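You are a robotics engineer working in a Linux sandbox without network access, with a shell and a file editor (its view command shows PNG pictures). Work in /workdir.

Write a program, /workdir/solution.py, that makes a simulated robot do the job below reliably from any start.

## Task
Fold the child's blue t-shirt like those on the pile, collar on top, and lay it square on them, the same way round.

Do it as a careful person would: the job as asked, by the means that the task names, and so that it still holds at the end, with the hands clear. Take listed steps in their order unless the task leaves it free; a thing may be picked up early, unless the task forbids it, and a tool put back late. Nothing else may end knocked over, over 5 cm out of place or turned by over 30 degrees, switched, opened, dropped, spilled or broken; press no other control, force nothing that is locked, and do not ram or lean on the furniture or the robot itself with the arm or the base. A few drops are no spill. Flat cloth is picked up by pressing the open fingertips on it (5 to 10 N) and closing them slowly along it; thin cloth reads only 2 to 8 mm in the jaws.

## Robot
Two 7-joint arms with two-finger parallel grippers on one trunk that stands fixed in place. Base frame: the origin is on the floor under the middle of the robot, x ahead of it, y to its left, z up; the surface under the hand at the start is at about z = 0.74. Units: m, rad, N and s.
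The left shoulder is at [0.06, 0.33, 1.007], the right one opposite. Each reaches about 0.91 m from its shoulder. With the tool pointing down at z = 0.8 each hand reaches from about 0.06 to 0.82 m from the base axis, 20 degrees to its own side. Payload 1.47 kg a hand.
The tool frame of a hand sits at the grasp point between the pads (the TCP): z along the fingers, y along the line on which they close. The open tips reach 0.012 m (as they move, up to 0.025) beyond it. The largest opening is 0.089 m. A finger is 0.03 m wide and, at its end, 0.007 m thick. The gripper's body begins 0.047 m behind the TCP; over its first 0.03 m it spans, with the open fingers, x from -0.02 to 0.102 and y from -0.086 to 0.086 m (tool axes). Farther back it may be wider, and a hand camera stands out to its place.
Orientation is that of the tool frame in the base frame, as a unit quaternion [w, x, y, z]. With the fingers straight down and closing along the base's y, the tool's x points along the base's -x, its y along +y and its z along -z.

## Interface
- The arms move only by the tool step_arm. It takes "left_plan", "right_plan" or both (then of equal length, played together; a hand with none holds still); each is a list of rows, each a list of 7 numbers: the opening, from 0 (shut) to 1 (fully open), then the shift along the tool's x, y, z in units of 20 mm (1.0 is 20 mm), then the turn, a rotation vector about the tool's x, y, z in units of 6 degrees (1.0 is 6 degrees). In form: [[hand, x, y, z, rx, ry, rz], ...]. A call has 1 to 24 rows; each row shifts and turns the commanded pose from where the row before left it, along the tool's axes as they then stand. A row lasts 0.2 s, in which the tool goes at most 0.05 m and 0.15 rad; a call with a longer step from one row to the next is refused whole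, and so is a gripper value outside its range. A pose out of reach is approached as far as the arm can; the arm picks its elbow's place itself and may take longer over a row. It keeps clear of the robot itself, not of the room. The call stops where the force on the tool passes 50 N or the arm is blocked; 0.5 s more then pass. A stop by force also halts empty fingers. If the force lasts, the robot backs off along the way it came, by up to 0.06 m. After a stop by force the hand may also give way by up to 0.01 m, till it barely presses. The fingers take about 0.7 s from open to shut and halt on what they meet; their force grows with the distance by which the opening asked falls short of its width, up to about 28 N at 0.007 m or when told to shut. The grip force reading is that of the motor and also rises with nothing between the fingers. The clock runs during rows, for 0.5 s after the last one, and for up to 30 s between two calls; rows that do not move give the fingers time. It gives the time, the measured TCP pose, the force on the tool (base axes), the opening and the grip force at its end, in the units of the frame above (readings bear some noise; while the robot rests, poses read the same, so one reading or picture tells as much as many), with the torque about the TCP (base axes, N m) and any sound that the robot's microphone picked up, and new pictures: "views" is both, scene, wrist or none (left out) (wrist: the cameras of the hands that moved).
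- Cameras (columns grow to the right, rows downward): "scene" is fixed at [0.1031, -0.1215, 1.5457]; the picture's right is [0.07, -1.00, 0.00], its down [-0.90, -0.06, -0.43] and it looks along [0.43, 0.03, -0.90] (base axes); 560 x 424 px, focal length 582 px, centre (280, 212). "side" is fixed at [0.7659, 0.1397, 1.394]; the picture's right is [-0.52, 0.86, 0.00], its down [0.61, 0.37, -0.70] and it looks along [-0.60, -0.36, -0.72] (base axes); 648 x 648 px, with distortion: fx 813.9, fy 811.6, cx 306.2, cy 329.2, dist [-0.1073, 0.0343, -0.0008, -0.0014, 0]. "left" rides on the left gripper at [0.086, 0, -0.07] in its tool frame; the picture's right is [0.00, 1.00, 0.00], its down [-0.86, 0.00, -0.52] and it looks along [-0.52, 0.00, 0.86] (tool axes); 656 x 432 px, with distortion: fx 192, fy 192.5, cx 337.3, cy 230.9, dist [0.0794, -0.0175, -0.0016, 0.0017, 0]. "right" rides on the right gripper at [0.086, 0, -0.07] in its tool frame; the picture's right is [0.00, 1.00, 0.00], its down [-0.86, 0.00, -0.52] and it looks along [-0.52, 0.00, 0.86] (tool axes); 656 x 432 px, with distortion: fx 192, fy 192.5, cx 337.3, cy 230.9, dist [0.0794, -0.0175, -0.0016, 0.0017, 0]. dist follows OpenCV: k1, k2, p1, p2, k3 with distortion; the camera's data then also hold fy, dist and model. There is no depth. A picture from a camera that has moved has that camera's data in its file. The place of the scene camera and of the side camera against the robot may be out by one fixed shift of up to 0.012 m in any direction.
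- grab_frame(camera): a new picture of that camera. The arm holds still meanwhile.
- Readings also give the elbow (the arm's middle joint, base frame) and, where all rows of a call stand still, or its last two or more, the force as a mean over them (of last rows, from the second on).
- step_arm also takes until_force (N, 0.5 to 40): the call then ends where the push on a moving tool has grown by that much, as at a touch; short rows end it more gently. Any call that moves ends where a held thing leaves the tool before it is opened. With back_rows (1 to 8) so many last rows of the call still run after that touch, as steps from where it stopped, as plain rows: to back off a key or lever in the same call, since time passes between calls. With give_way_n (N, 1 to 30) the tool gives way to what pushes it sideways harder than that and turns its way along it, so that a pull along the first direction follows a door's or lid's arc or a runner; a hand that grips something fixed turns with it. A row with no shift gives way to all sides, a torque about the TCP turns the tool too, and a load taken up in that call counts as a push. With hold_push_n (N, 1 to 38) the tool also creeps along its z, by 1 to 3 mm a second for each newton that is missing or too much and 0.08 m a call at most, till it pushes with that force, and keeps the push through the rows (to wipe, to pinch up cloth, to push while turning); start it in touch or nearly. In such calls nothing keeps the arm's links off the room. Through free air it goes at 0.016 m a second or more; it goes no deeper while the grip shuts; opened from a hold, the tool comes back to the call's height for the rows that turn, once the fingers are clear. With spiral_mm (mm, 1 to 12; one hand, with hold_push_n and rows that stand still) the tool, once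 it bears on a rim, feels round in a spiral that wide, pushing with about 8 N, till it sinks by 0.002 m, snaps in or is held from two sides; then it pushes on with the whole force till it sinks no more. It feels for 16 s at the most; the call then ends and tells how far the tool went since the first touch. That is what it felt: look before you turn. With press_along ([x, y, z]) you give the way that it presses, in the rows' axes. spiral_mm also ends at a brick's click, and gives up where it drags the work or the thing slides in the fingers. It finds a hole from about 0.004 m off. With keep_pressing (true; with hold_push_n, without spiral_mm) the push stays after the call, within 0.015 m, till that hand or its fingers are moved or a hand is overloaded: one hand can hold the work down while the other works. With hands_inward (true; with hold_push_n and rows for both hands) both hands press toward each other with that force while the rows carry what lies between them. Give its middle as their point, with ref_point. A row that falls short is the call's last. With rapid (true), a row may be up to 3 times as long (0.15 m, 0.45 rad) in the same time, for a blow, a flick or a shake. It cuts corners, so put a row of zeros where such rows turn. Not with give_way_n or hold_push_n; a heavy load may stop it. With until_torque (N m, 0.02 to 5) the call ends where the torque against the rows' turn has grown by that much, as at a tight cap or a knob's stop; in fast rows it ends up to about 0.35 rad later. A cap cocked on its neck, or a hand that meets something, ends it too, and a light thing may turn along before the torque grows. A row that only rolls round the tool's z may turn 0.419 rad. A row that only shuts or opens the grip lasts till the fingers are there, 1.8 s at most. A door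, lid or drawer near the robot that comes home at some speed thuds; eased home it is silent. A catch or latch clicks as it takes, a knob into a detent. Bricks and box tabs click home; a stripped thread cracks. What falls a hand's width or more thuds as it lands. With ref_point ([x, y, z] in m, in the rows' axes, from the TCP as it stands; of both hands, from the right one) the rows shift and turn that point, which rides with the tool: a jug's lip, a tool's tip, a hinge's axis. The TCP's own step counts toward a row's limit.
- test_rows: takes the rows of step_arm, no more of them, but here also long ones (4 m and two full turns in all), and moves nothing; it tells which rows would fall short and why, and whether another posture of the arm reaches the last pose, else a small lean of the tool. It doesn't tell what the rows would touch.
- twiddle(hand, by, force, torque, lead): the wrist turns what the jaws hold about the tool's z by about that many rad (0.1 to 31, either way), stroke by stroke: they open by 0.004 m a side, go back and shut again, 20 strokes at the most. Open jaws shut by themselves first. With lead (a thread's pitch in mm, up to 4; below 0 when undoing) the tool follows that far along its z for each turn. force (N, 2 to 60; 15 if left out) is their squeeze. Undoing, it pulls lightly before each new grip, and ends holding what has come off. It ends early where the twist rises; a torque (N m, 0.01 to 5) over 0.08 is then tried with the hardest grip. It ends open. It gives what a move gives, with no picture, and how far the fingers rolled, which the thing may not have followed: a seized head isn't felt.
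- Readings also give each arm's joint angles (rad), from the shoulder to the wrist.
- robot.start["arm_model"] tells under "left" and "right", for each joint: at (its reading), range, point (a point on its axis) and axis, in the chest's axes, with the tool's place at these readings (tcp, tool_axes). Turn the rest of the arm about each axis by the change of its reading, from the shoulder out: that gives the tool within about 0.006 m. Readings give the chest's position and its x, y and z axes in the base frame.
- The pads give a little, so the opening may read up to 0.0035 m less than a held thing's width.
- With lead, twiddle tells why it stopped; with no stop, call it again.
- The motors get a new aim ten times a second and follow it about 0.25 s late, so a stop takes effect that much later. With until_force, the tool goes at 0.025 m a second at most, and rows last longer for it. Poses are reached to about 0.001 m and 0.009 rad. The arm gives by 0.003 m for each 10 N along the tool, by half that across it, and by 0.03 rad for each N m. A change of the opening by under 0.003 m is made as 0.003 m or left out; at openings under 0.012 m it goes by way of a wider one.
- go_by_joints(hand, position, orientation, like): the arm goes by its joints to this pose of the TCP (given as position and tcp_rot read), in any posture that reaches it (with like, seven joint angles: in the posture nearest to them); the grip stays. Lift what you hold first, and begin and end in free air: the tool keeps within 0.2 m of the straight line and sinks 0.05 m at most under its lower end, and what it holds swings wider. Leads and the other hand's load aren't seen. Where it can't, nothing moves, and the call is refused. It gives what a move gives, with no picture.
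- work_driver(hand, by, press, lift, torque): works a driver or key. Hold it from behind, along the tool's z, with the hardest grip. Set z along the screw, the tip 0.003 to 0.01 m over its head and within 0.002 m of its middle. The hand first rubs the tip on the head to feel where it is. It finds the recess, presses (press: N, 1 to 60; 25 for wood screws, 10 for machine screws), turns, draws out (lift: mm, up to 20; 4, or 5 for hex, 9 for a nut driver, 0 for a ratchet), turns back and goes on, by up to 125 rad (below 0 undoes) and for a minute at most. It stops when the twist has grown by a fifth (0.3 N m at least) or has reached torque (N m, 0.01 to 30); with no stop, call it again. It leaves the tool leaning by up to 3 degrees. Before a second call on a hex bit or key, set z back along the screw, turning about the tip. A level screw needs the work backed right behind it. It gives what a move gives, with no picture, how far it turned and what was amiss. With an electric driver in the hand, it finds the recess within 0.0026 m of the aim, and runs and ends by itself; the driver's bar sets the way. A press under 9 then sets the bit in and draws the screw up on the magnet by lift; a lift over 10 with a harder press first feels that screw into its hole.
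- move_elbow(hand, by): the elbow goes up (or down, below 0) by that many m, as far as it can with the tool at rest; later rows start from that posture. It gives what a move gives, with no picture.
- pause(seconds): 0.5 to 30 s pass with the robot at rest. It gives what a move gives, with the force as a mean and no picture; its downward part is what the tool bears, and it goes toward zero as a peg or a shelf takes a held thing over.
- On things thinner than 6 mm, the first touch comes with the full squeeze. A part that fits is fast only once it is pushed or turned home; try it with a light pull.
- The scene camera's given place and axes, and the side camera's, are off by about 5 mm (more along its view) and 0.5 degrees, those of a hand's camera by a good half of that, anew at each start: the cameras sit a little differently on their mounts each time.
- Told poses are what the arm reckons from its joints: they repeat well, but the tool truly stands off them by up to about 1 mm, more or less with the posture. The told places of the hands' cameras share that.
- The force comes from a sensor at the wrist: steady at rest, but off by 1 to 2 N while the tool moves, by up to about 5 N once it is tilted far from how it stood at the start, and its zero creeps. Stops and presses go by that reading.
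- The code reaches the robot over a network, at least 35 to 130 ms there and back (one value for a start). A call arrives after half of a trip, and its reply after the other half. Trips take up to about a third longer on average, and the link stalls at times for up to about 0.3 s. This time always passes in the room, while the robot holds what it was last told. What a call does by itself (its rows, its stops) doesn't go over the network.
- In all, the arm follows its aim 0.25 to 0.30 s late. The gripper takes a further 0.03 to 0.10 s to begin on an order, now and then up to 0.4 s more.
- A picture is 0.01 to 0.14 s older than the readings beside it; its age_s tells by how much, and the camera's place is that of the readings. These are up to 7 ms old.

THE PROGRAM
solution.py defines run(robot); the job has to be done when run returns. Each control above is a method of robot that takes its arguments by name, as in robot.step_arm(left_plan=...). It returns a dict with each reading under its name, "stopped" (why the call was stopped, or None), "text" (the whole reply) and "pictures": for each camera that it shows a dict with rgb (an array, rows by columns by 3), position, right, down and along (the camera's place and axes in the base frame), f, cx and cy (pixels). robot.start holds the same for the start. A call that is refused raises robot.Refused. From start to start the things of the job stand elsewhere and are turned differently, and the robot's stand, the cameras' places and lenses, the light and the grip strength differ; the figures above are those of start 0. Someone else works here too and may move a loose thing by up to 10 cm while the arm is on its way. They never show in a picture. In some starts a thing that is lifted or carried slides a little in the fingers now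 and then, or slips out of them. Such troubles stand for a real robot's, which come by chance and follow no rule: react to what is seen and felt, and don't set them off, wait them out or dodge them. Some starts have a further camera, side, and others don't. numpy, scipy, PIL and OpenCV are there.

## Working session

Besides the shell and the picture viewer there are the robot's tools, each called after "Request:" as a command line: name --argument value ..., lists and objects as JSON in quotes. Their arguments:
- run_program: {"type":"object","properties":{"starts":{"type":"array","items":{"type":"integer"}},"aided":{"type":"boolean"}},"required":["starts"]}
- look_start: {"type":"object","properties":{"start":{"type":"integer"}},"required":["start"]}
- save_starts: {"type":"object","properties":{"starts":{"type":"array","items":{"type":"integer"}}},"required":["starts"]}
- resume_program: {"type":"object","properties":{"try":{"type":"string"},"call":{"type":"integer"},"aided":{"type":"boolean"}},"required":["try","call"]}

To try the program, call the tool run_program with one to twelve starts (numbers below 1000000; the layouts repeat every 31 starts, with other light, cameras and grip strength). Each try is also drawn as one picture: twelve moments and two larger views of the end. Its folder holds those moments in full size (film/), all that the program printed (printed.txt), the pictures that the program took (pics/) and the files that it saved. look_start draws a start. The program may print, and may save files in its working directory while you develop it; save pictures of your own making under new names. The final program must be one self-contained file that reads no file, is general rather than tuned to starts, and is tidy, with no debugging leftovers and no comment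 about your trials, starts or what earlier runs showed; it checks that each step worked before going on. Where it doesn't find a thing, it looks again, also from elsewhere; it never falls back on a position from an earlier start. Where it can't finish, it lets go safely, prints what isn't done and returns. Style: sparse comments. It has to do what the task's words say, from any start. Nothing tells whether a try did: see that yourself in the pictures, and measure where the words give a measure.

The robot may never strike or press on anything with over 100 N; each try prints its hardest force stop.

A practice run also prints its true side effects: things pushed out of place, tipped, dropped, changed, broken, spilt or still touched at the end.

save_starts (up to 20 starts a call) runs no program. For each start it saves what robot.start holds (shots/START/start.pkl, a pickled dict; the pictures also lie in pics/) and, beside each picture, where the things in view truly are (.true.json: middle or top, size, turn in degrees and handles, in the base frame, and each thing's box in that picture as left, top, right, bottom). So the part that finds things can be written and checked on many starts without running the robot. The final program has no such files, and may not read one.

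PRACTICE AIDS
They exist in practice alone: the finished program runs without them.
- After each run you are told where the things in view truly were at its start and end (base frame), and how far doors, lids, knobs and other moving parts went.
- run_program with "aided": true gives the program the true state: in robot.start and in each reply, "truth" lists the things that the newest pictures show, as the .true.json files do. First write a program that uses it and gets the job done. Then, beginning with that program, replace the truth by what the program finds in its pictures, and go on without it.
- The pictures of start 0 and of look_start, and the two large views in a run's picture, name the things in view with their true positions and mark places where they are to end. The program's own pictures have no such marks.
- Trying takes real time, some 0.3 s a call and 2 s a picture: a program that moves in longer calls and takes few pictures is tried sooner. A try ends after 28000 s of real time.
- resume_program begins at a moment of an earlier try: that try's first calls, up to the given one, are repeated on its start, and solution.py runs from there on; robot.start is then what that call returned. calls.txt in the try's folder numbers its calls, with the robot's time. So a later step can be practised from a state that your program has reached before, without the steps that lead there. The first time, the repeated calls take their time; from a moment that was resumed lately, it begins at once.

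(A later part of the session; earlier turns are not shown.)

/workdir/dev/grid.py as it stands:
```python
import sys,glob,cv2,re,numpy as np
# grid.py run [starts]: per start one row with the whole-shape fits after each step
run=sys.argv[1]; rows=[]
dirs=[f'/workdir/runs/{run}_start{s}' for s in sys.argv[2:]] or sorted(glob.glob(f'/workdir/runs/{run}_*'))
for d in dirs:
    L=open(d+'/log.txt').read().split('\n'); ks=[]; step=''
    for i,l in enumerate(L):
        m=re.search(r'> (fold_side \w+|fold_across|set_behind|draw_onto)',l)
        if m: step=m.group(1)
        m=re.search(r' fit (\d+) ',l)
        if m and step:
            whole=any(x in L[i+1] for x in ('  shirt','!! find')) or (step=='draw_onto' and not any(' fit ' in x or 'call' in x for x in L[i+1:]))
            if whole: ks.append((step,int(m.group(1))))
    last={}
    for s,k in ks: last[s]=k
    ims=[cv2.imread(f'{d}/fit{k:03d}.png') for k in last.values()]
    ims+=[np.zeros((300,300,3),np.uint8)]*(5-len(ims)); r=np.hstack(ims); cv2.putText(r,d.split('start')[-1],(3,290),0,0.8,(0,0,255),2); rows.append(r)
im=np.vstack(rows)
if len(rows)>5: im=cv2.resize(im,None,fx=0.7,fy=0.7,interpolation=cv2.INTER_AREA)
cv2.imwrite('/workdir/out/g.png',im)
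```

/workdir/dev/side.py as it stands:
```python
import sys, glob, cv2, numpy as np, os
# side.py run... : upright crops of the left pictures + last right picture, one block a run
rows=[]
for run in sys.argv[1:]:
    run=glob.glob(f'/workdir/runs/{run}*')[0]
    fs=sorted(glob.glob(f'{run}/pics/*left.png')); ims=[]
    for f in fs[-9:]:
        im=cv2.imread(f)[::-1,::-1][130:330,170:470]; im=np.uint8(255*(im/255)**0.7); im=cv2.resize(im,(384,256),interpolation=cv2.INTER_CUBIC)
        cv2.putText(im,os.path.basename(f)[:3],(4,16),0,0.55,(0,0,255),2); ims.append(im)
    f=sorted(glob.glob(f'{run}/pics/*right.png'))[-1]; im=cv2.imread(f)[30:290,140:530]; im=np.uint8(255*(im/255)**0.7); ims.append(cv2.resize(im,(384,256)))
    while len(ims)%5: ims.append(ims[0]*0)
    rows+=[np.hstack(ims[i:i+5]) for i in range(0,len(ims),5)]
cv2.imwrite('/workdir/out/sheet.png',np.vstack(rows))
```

```bash
cd /workdir && cat runs/025_start25/log.txt | cut -c1-220; python dev/side.py 025
```

```text
 170.3       call 2 r tip [0.558, -0.554, 0.84] F [-0.4, 0.1, -1.3] w 0.0065 j3 -0.9 
 170.3      T own [[0.679, -0.54], [0.67, -0.575], [0.624, -0.534], [0.597, -0.589]] cor [[0.518, -0.626], [0.686, -0.649], [0.699, -0.475], [0.52, -0.479]] top 0.866 neck [0.703, -0.557, 0.742]
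 170.3      P [0.385, -0.538, 0.771] -7.0
 171.8       call 4 r tip [0.498, -0.547, 0.891] F [-0.4, 0.0, -1.0] w 0.0065 j3 -1.1 
 171.8      T own [[0.564, -0.53], [0.555, -0.565], [0.528, -0.524], [0.52, -0.582]] cor [[0.455, -0.616], [0.579, -0.642], [0.589, -0.465], [0.459, -0.474]] top 0.918 neck [0.592, -0.548, 0.742]
 173.3       call 6 r tip [0.438, -0.542, 0.912] F [-0.4, -0.1, -1.3] w 0.0065 j3 -0.9 
 173.3      T own [[0.523, -0.528], [0.517, -0.559], [0.492, -0.52], [0.473, -0.578]] cor [[0.397, -0.612], [0.524, -0.642], [0.541, -0.462], [0.398, -0.47]] top 0.939 neck [0.528, -0.542, 0.749]
 175.3       call 8 r tip [0.388, -0.537, 0.897] F [-0.3, -0.2, -0.9] w 0.0065 j3 -0.8 
 175.3      T own [[0.513, -0.527], [0.503, -0.558], [0.463, -0.517], [0.436, -0.574]] cor [[0.349, -0.609], [0.507, -0.644], [0.526, -0.457], [0.352, -0.463]] top 0.923 neck [0.523, -0.542, 0.771]
 176.6       call 10 r tip [0.349, -0.531, 0.862] F [-0.3, -0.1, -0.6] w 0.0065 j3 -0.9 
 176.6      T own [[0.495, -0.523], [0.482, -0.554], [0.439, -0.513], [0.407, -0.57]] cor [[0.314, -0.608], [0.49, -0.643], [0.51, -0.454], [0.317, -0.457]] top 0.885 neck [0.51, -0.539, 0.779]
 177.9       call 12 r tip [0.319, -0.529, 0.823] F [0.2, 0.0, -0.7] w 0.0065 j3 -1.0 
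 177.9      T own [[0.482, -0.521], [0.471, -0.551], [0.423, -0.512], [0.391, -0.569]] cor [[0.287, -0.607], [0.481, -0.64], [0.497, -0.453], [0.297, -0.447]] top 0.847 neck [0.499, -0.537, 0.783]
 179.0       call 14 r tip [0.301, -0.527, 0.795] F [0.0, 0.0, -0.5] w 0.0065 j3 -1.2 
 179.0      T own [[0.47, -0.521], [0.456, -0.548], [0.41, -0.51], [0.377, -0.567]] cor [[0.272, -0.607], [0.471, -0.633], [0.484, -0.457], [0.284, -0.441]] top 0.82 neck [0.487, -0.535, 0.787]
 181.0      T own [[0.471, -0.521], [0.458, -0.548], [0.411, -0.51], [0.378, -0.567]] cor [[0.27, -0.608], [0.472, -0.636], [0.485, -0.454], [0.284, -0.435]] top 0.816 neck [0.487, -0.535, 0.784]
 185.6    fit 1 pics [10] (0.390 -0.535) -6.1 size 0.218 0.180 h 0.769 mis [0.164, 0.057, 0.001] 
 185.6      T own [[0.471, -0.521], [0.458, -0.548], [0.411, -0.51], [0.378, -0.567]] cor [[0.27, -0.608], [0.472, -0.636], [0.485, -0.454], [0.284, -0.435]] top 0.816 neck [0.487, -0.535, 0.784]
 185.6      T own [[0.471, -0.521], [0.458, -0.548], [0.411, -0.51], [0.378, -0.567]] cor [[0.27, -0.608], [0.472, -0.636], [0.485, -0.454], [0.284, -0.435]] top 0.816 neck [0.487, -0.535, 0.784]
```

View /workdir/out/sheet.png

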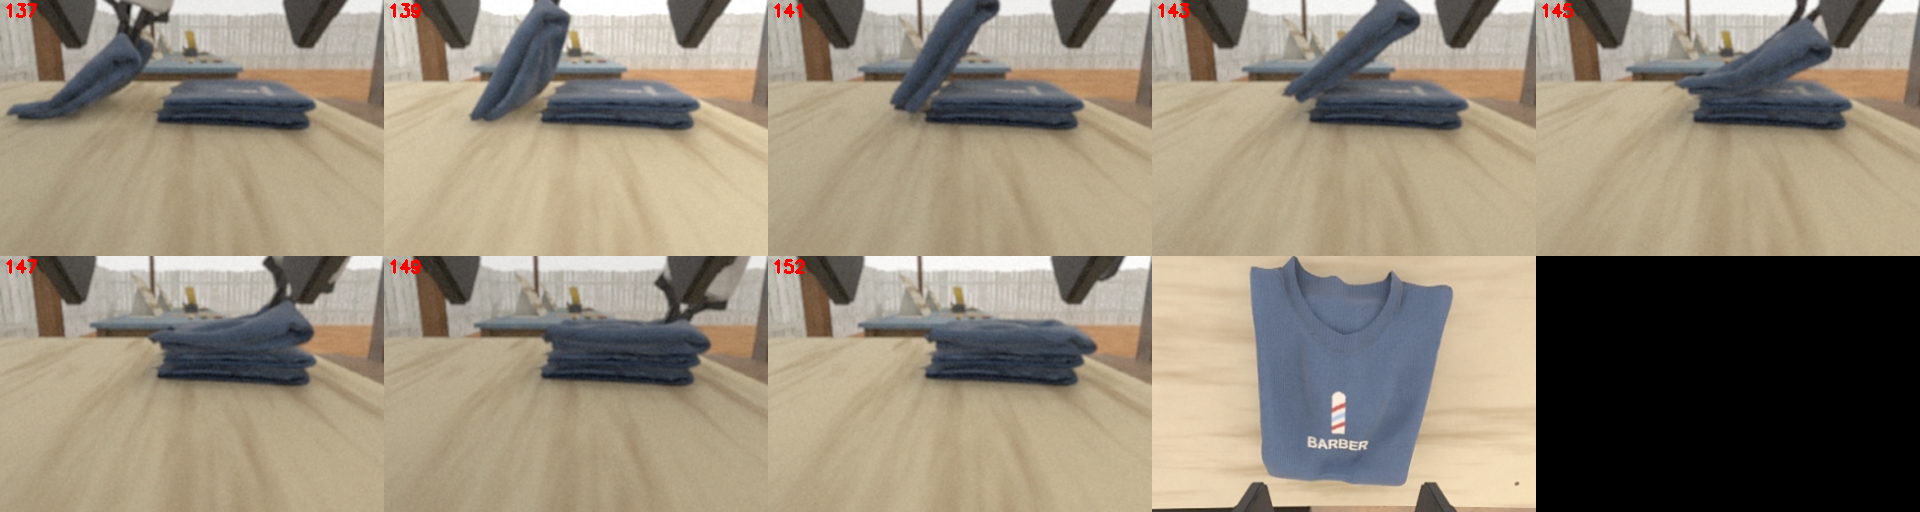

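```bash
cd /workdir && python dev/grid.py 023 2 26 13 30 && for s in 2 26; do echo == $s; grep -v "elbows" runs/023_start$s/log.txt | cut -c1-230 | sed -n '6,40p'; done
```

```text
== 2
  16.5   pile (0.497 -0.427) 34.3 size 0.219 0.181 h 0.768
  16.5      T own [[0.265, -0.155], [0.229, 0.176], [0.564, 0.298], [0.618, -0.204]] cor [[0.229, 0.176], [0.265, -0.155], [0.618, -0.204], [0.564, 0.298]] top 0.749 neck [0.679, 0.056, 0.742]
  21.9    fit 3 pics [8, 9] (0.249 0.010) 6.3 size 0.443 0.523 h 0.742 mis [0.047, 0.0, 0.0] 
  21.9   shirt (0.249 0.010) 6.3 size 0.443 0.523 h 0.742
  21.9      T own [[0.265, -0.155], [0.229, 0.176], [0.564, 0.298], [0.618, -0.204]] cor [[0.229, 0.176], [0.265, -0.155], [0.618, -0.204], [0.564, 0.298]] top 0.749 neck [0.679, 0.056, 0.742]
  21.9 > fold_side right
  29.5    fit 4 pics [10] (0.246 0.009) 6.3 size 0.443 0.523 h 0.742 mis [0.048, 0.0, 0.0] 
  29.5    fit 5 pics [11] (0.250 0.006) 6.3 size 0.443 0.523 h 0.742 mis [0.059, 0.0, 0.0] 
  32.6       call 27 l tip [0.28, -0.143, 0.742] F [-0.3, 0.3, 2.5] w 0.0349 j3 0.8 r tip [0.619, -0.199, 0.742] F [-0.8, -0.4, 4.0] w 0.0346 j3 0.1 
  34.0       call 28 l tip [0.28, -0.144, 0.741] F [-0.8, -0.6, 4.9] w 0.0353 j3 0.8 r tip [0.62, -0.199, 0.742] F [-2.5, -1.2, 6.5] w 0.0349 j3 0.1 
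  34.0    fit 6 pics [12] (0.246 0.009) 6.3 size 0.443 0.523 h 0.742 mis [0.028, 0.0, 0.0] 
  34.0    fit 7 pics [13] (0.250 0.006) 6.3 size 0.443 0.523 h 0.742 mis [0.041, 0.0, 0.0] 
  37.1       call 31 l tip [0.279, -0.129, 0.742] F [0.1, -1.2, 5.5] w 0.0040 j3 0.8 r tip [0.615, -0.183, 0.742] F [0.5, -1.2, 4.3] w 0.0025 j3 0.1 
  40.3       call 32 l tip [0.268, -0.035, 0.748] F [0.2, -0.5, 0.8] w 0.0036 j3 0.9 r tip [0.584, 0.083, 0.75] F [0.0, -0.2, 1.1] w 0.0025 j3 0.1 
  47.5    fit 8 pics [14, 15] (0.246 0.010) 6.6 size 0.443 0.355 h 0.742 mis [0.203, 0.075, 0.031] 
  47.5   shirt (0.246 0.010) 6.6 size 0.443 0.355 h 0.742
  47.5      T own [[0.252, 0.002], [0.228, 0.172], [0.563, 0.296], [0.575, 0.099]] cor [[0.228, 0.172], [0.249, -0.055], [0.679, -0.03], [0.563, 0.296]] top 0.762 neck [0.674, 0.052, 0.742]
  47.5 > fold_side left
  54.2    fit 9 pics [16] (0.251 0.007) 6.6 size 0.443 0.355 h 0.742 mis [0.032, 0.0, 0.0] 
  54.2    fit 10 pics [17] (0.247 0.007) 6.6 size 0.443 0.355 h 0.742 mis [0.049, 0.0, 0.0] 
  57.3       call 42 l tip [0.565, 0.289, 0.742] F [-0.1, 0.1, 2.0] w 0.0353 j3 0.3 r tip [0.247, 0.164, 0.742] F [-0.8, -0.8, 2.5] w 0.0353 j3 0.7 
  58.7       call 43 l tip [0.565, 0.29, 0.742] F [-1.8, 0.7, 6.0] w 0.0353 j3 0.3 r tip [0.247, 0.164, 0.742] F [0.4, -0.3, 5.5] w 0.0353 j3 0.7 
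  58.7    fit 11 pics [18] (0.251 0.007) 6.6 size 0.443 0.355 h 0.742 mis [0.051, 0.0, 0.0] 
  58.7    fit 12 pics [19] (0.247 0.007) 6.6 size 0.443 0.355 h 0.742 mis [0.04, 0.001, 0.001] 
  61.7       call 46 l tip [0.564, 0.274, 0.741] F [0.2, 1.6, 6.4] w 0.0025 j3 0.3 r tip [0.249, 0.149, 0.742] F [0.9, 0.2, 5.8] w 0.0040 j3 0.7 
  64.9       call 47 l tip [0.596, 0.007, 0.749] F [0.2, -0.2, 0.7] w 0.0025 j3 0.3 r tip [0.26, 0.055, 0.749] F [0.4, -0.9, 1.2] w 0.0040 j3 0.8 
  70.7    fit 13 pics [20, 21] (0.243 0.019) 3.1 size 0.443 0.188 h 0.742 mis [0.23, 0.123, 0.065] NO MATCH
  74.0    fit 14 pics [22, 23] (0.245 -0.007) 7.3 size 0.443 0.188 h 0.742 mis [0.213, 0.107, 0.058] NO MATCH
  78.1    fit 15 pics [24, 25] (0.243 -0.010) 7.8 size 0.443 0.188 h 0.742 mis [0.233, 0.125, 0.07] NO MATCH
  78.1 !! find_shirt the shirt does not lie as it should
  78.1 ['left_joint angles: [0.171, -0.45, 0.356, 2.145, 0.042, 1.225, 0.501]', 'right_joint angles: [-0.147, -0.661, 0.272, 2.307, 0.157, 1.248, 0.058]']
  78.1 !! fold_side the shirt does not lie as it should
  78.1 ['left_joint angles: [0.171, -0.45, 0.356, 2.145, 0.042, 1.225, 0.501]', 'right_joint angles: [-0.147, -0.661, 0.272, 2.307, 0.157, 1.248, 0.058]']
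  78.1      T own [[0.25, -0.009], [0.25, 0.018], [0.595, -0.015], [0.572, 0.088]] cor [[0.236, 0.08], [0.249, -0.067], [0.672, -0.045], [0.659, 0.133]] top 0.762 neck [0.673, 0.043, 0.742]
== 26
  17.3   pile (0.379 -0.265) 5.1 size 0.218 0.180 h 0.771
  17.3      T own [[0.324, -0.048], [0.29, 0.283], [0.625, 0.404], [0.677, -0.098]] cor [[0.29, 0.283], [0.324, -0.048], [0.677, -0.098], [0.625, 0.404]] top 0.748 neck [0.739, 0.162, 0.742]
  22.9    fit 3 pics [8, 9] (0.311 0.120) 5.7 size 0.446 0.525 h 0.742 mis [0.057, 0.0, 0.0] 
  22.9   shirt (0.311 0.120) 5.7 size 0.446 0.525 h 0.742
  22.9      T own [[0.324, -0.048], [0.29, 0.283], [0.625, 0.404], [0.677, -0.098]] cor [[0.29, 0.283], [0.324, -0.048], [0.677, -0.098], [0.625, 0.404]] top 0.748 neck [0.739, 0.162, 0.742]
  22.9 > fold_side right
  28.7    fit 4 pics [10] (0.309 0.120) 5.7 size 0.446 0.525 h 0.742 mis [0.052, 0.0, 0.0] 
  28.7    fit 5 pics [11] (0.307 0.116) 5.7 size 0.446 0.525 h 0.742 mis [0.078, 0.002, 0.0] 
  31.8       call 27 l tip [0.342, -0.035, 0.742] F [0.2, 0.6, 1.7] w 0.0352 j3 0.7 r tip [0.676, -0.094, 0.742] F [-1.2, -0.9, 4.4] w 0.0355 j3 0.2 
  33.2       call 28 l tip [0.342, -0.035, 0.741] F [0.0, -0.3, 5.5] w 0.0355 j3 0.7 r tip [0.676, -0.094, 0.741] F [-2.1, -1.2, 6.1] w 0.0355 j3 0.2 
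  33.2    fit 6 pics [12] (0.309 0.120) 5.7 size 0.446 0.525 h 0.742 mis [0.025, 0.0, 0.0] 
  33.2    fit 7 pics [13] (0.307 0.116) 5.7 size 0.446 0.525 h 0.742 mis [0.099, 0.005, 0.0] 
  36.4       call 31 l tip [0.341, -0.02, 0.741] F [0.1, -1.6, 6.1] w 0.0045 j3 0.7 r tip [0.672, -0.079, 0.741] F [0.6, -1.5, 5.1] w 0.0027 j3 0.2 
  40.2       call 32 l tip [0.331, 0.076, 0.749] F [0.2, 0.0, 0.7] w 0.0040 j3 0.8 r tip [0.645, 0.192, 0.752] F [-0.3, -0.3, 0.2] w 0.0027 j3 0.1 
  46.6    fit 8 pics [14, 15] (0.309 0.121) 6.5 size 0.446 0.357 h 0.742 mis [0.197, 0.051, 0.001] 
  46.6   shirt (0.309 0.121) 6.5 size 0.446 0.357 h 0.742
  46.6      T own [[0.314, 0.104], [0.289, 0.282], [0.626, 0.402], [0.643, 0.217]] cor [[0.289, 0.282], [0.314, 0.036], [0.741, 0.079], [0.626, 0.402]] top 0.76 neck [0.736, 0.161, 0.742]
  46.6 > fold_side left
  52.2    fit 9 pics [16] (0.313 0.115) 6.5 size 0.446 0.357 h 0.742 mis [0.036, 0.0, 0.0] 
  52.2    fit 10 pics [17] (0.303 0.114) 6.5 size 0.446 0.357 h 0.742 mis [0.049, 0.0, 0.0] 
  55.4       call 42 l tip [0.629, 0.397, 0.742] F [-1.0, 0.2, 3.0] w 0.0348 j3 0.1 r tip [0.303, 0.272, 0.742] F [-0.9, -0.6, 3.3] w 0.0348 j3 0.6 
  56.8       call 43 l tip [0.63, 0.398, 0.742] F [-1.2, 0.3, 5.2] w 0.0348 j3 0.1 r tip [0.303, 0.273, 0.741] F [-1.1, 0.1, 5.4] w 0.0352 j3 0.6 
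  56.8    fit 11 pics [18] (0.313 0.115) 6.5 size 0.446 0.357 h 0.742 mis [0.041, 0.001, 0.0] 
  56.8    fit 12 pics [19] (0.303 0.114) 6.5 size 0.446 0.357 h 0.742 mis [0.048, 0.0, 0.0] 
  59.9       call 46 l tip [0.63, 0.382, 0.741] F [-0.5, 2.1, 6.9] w 0.0025 j3 0.1 r tip [0.305, 0.257, 0.742] F [0.2, 1.8, 5.0] w 0.0027 j3 0.6 
  63.1       call 47 l tip [0.659, 0.111, 0.748] F [0.2, 0.2, 0.4] w 0.0025 j3 0.1 r tip [0.316, 0.16, 0.748] F [0.1, -0.4, 0.8] w 0.0027 j3 0.7 
  70.9    fit 13 pics [20, 21] (0.310 0.107) 4.0 size 0.446 0.189 h 0.742 mis [0.256, 0.17, 0.114] NO MATCH
  74.5    fit 14 pics [22, 23] (0.307 0.105) 4.1 size 0.446 0.189 h 0.742 mis [0.252, 0.179, 0.132] NO MATCH
  78.6    fit 15 pics [24, 25] (0.312 0.109) 4.1 size 0.446 0.189 h 0.742 mis [0.257, 0.189, 0.12] NO MATCH
  78.6 !! find_shirt the shirt does not lie as it should
  78.6 ['left_joint angles: [0.278, -0.435, 0.272, 2.145, -0.003, 1.222, 0.538]', 'right_joint angles: [-0.122, -0.651, 0.251, 2.302, 0.136, 1.246, 0.07]']
  78.6 !! fold_side the shirt does not lie as it should
  78.6 ['left_joint angles: [0.278, -0.435, 0.272, 2.145, -0.003, 1.222, 0.538]', 'right_joint angles: [-0.122, -0.651, 0.251, 2.302, 0.136, 1.246, 0.07]']
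  78.6      T own [[0.314, 0.104], [0.311, 0.132], [0.655, 0.081], [0.647, 0.198]] cor [[0.303, 0.201], [0.311, 0.037], [0.738, 0.056], [0.732, 0.22]] top 0.764 neck [0.738, 0.138, 0.742]
```

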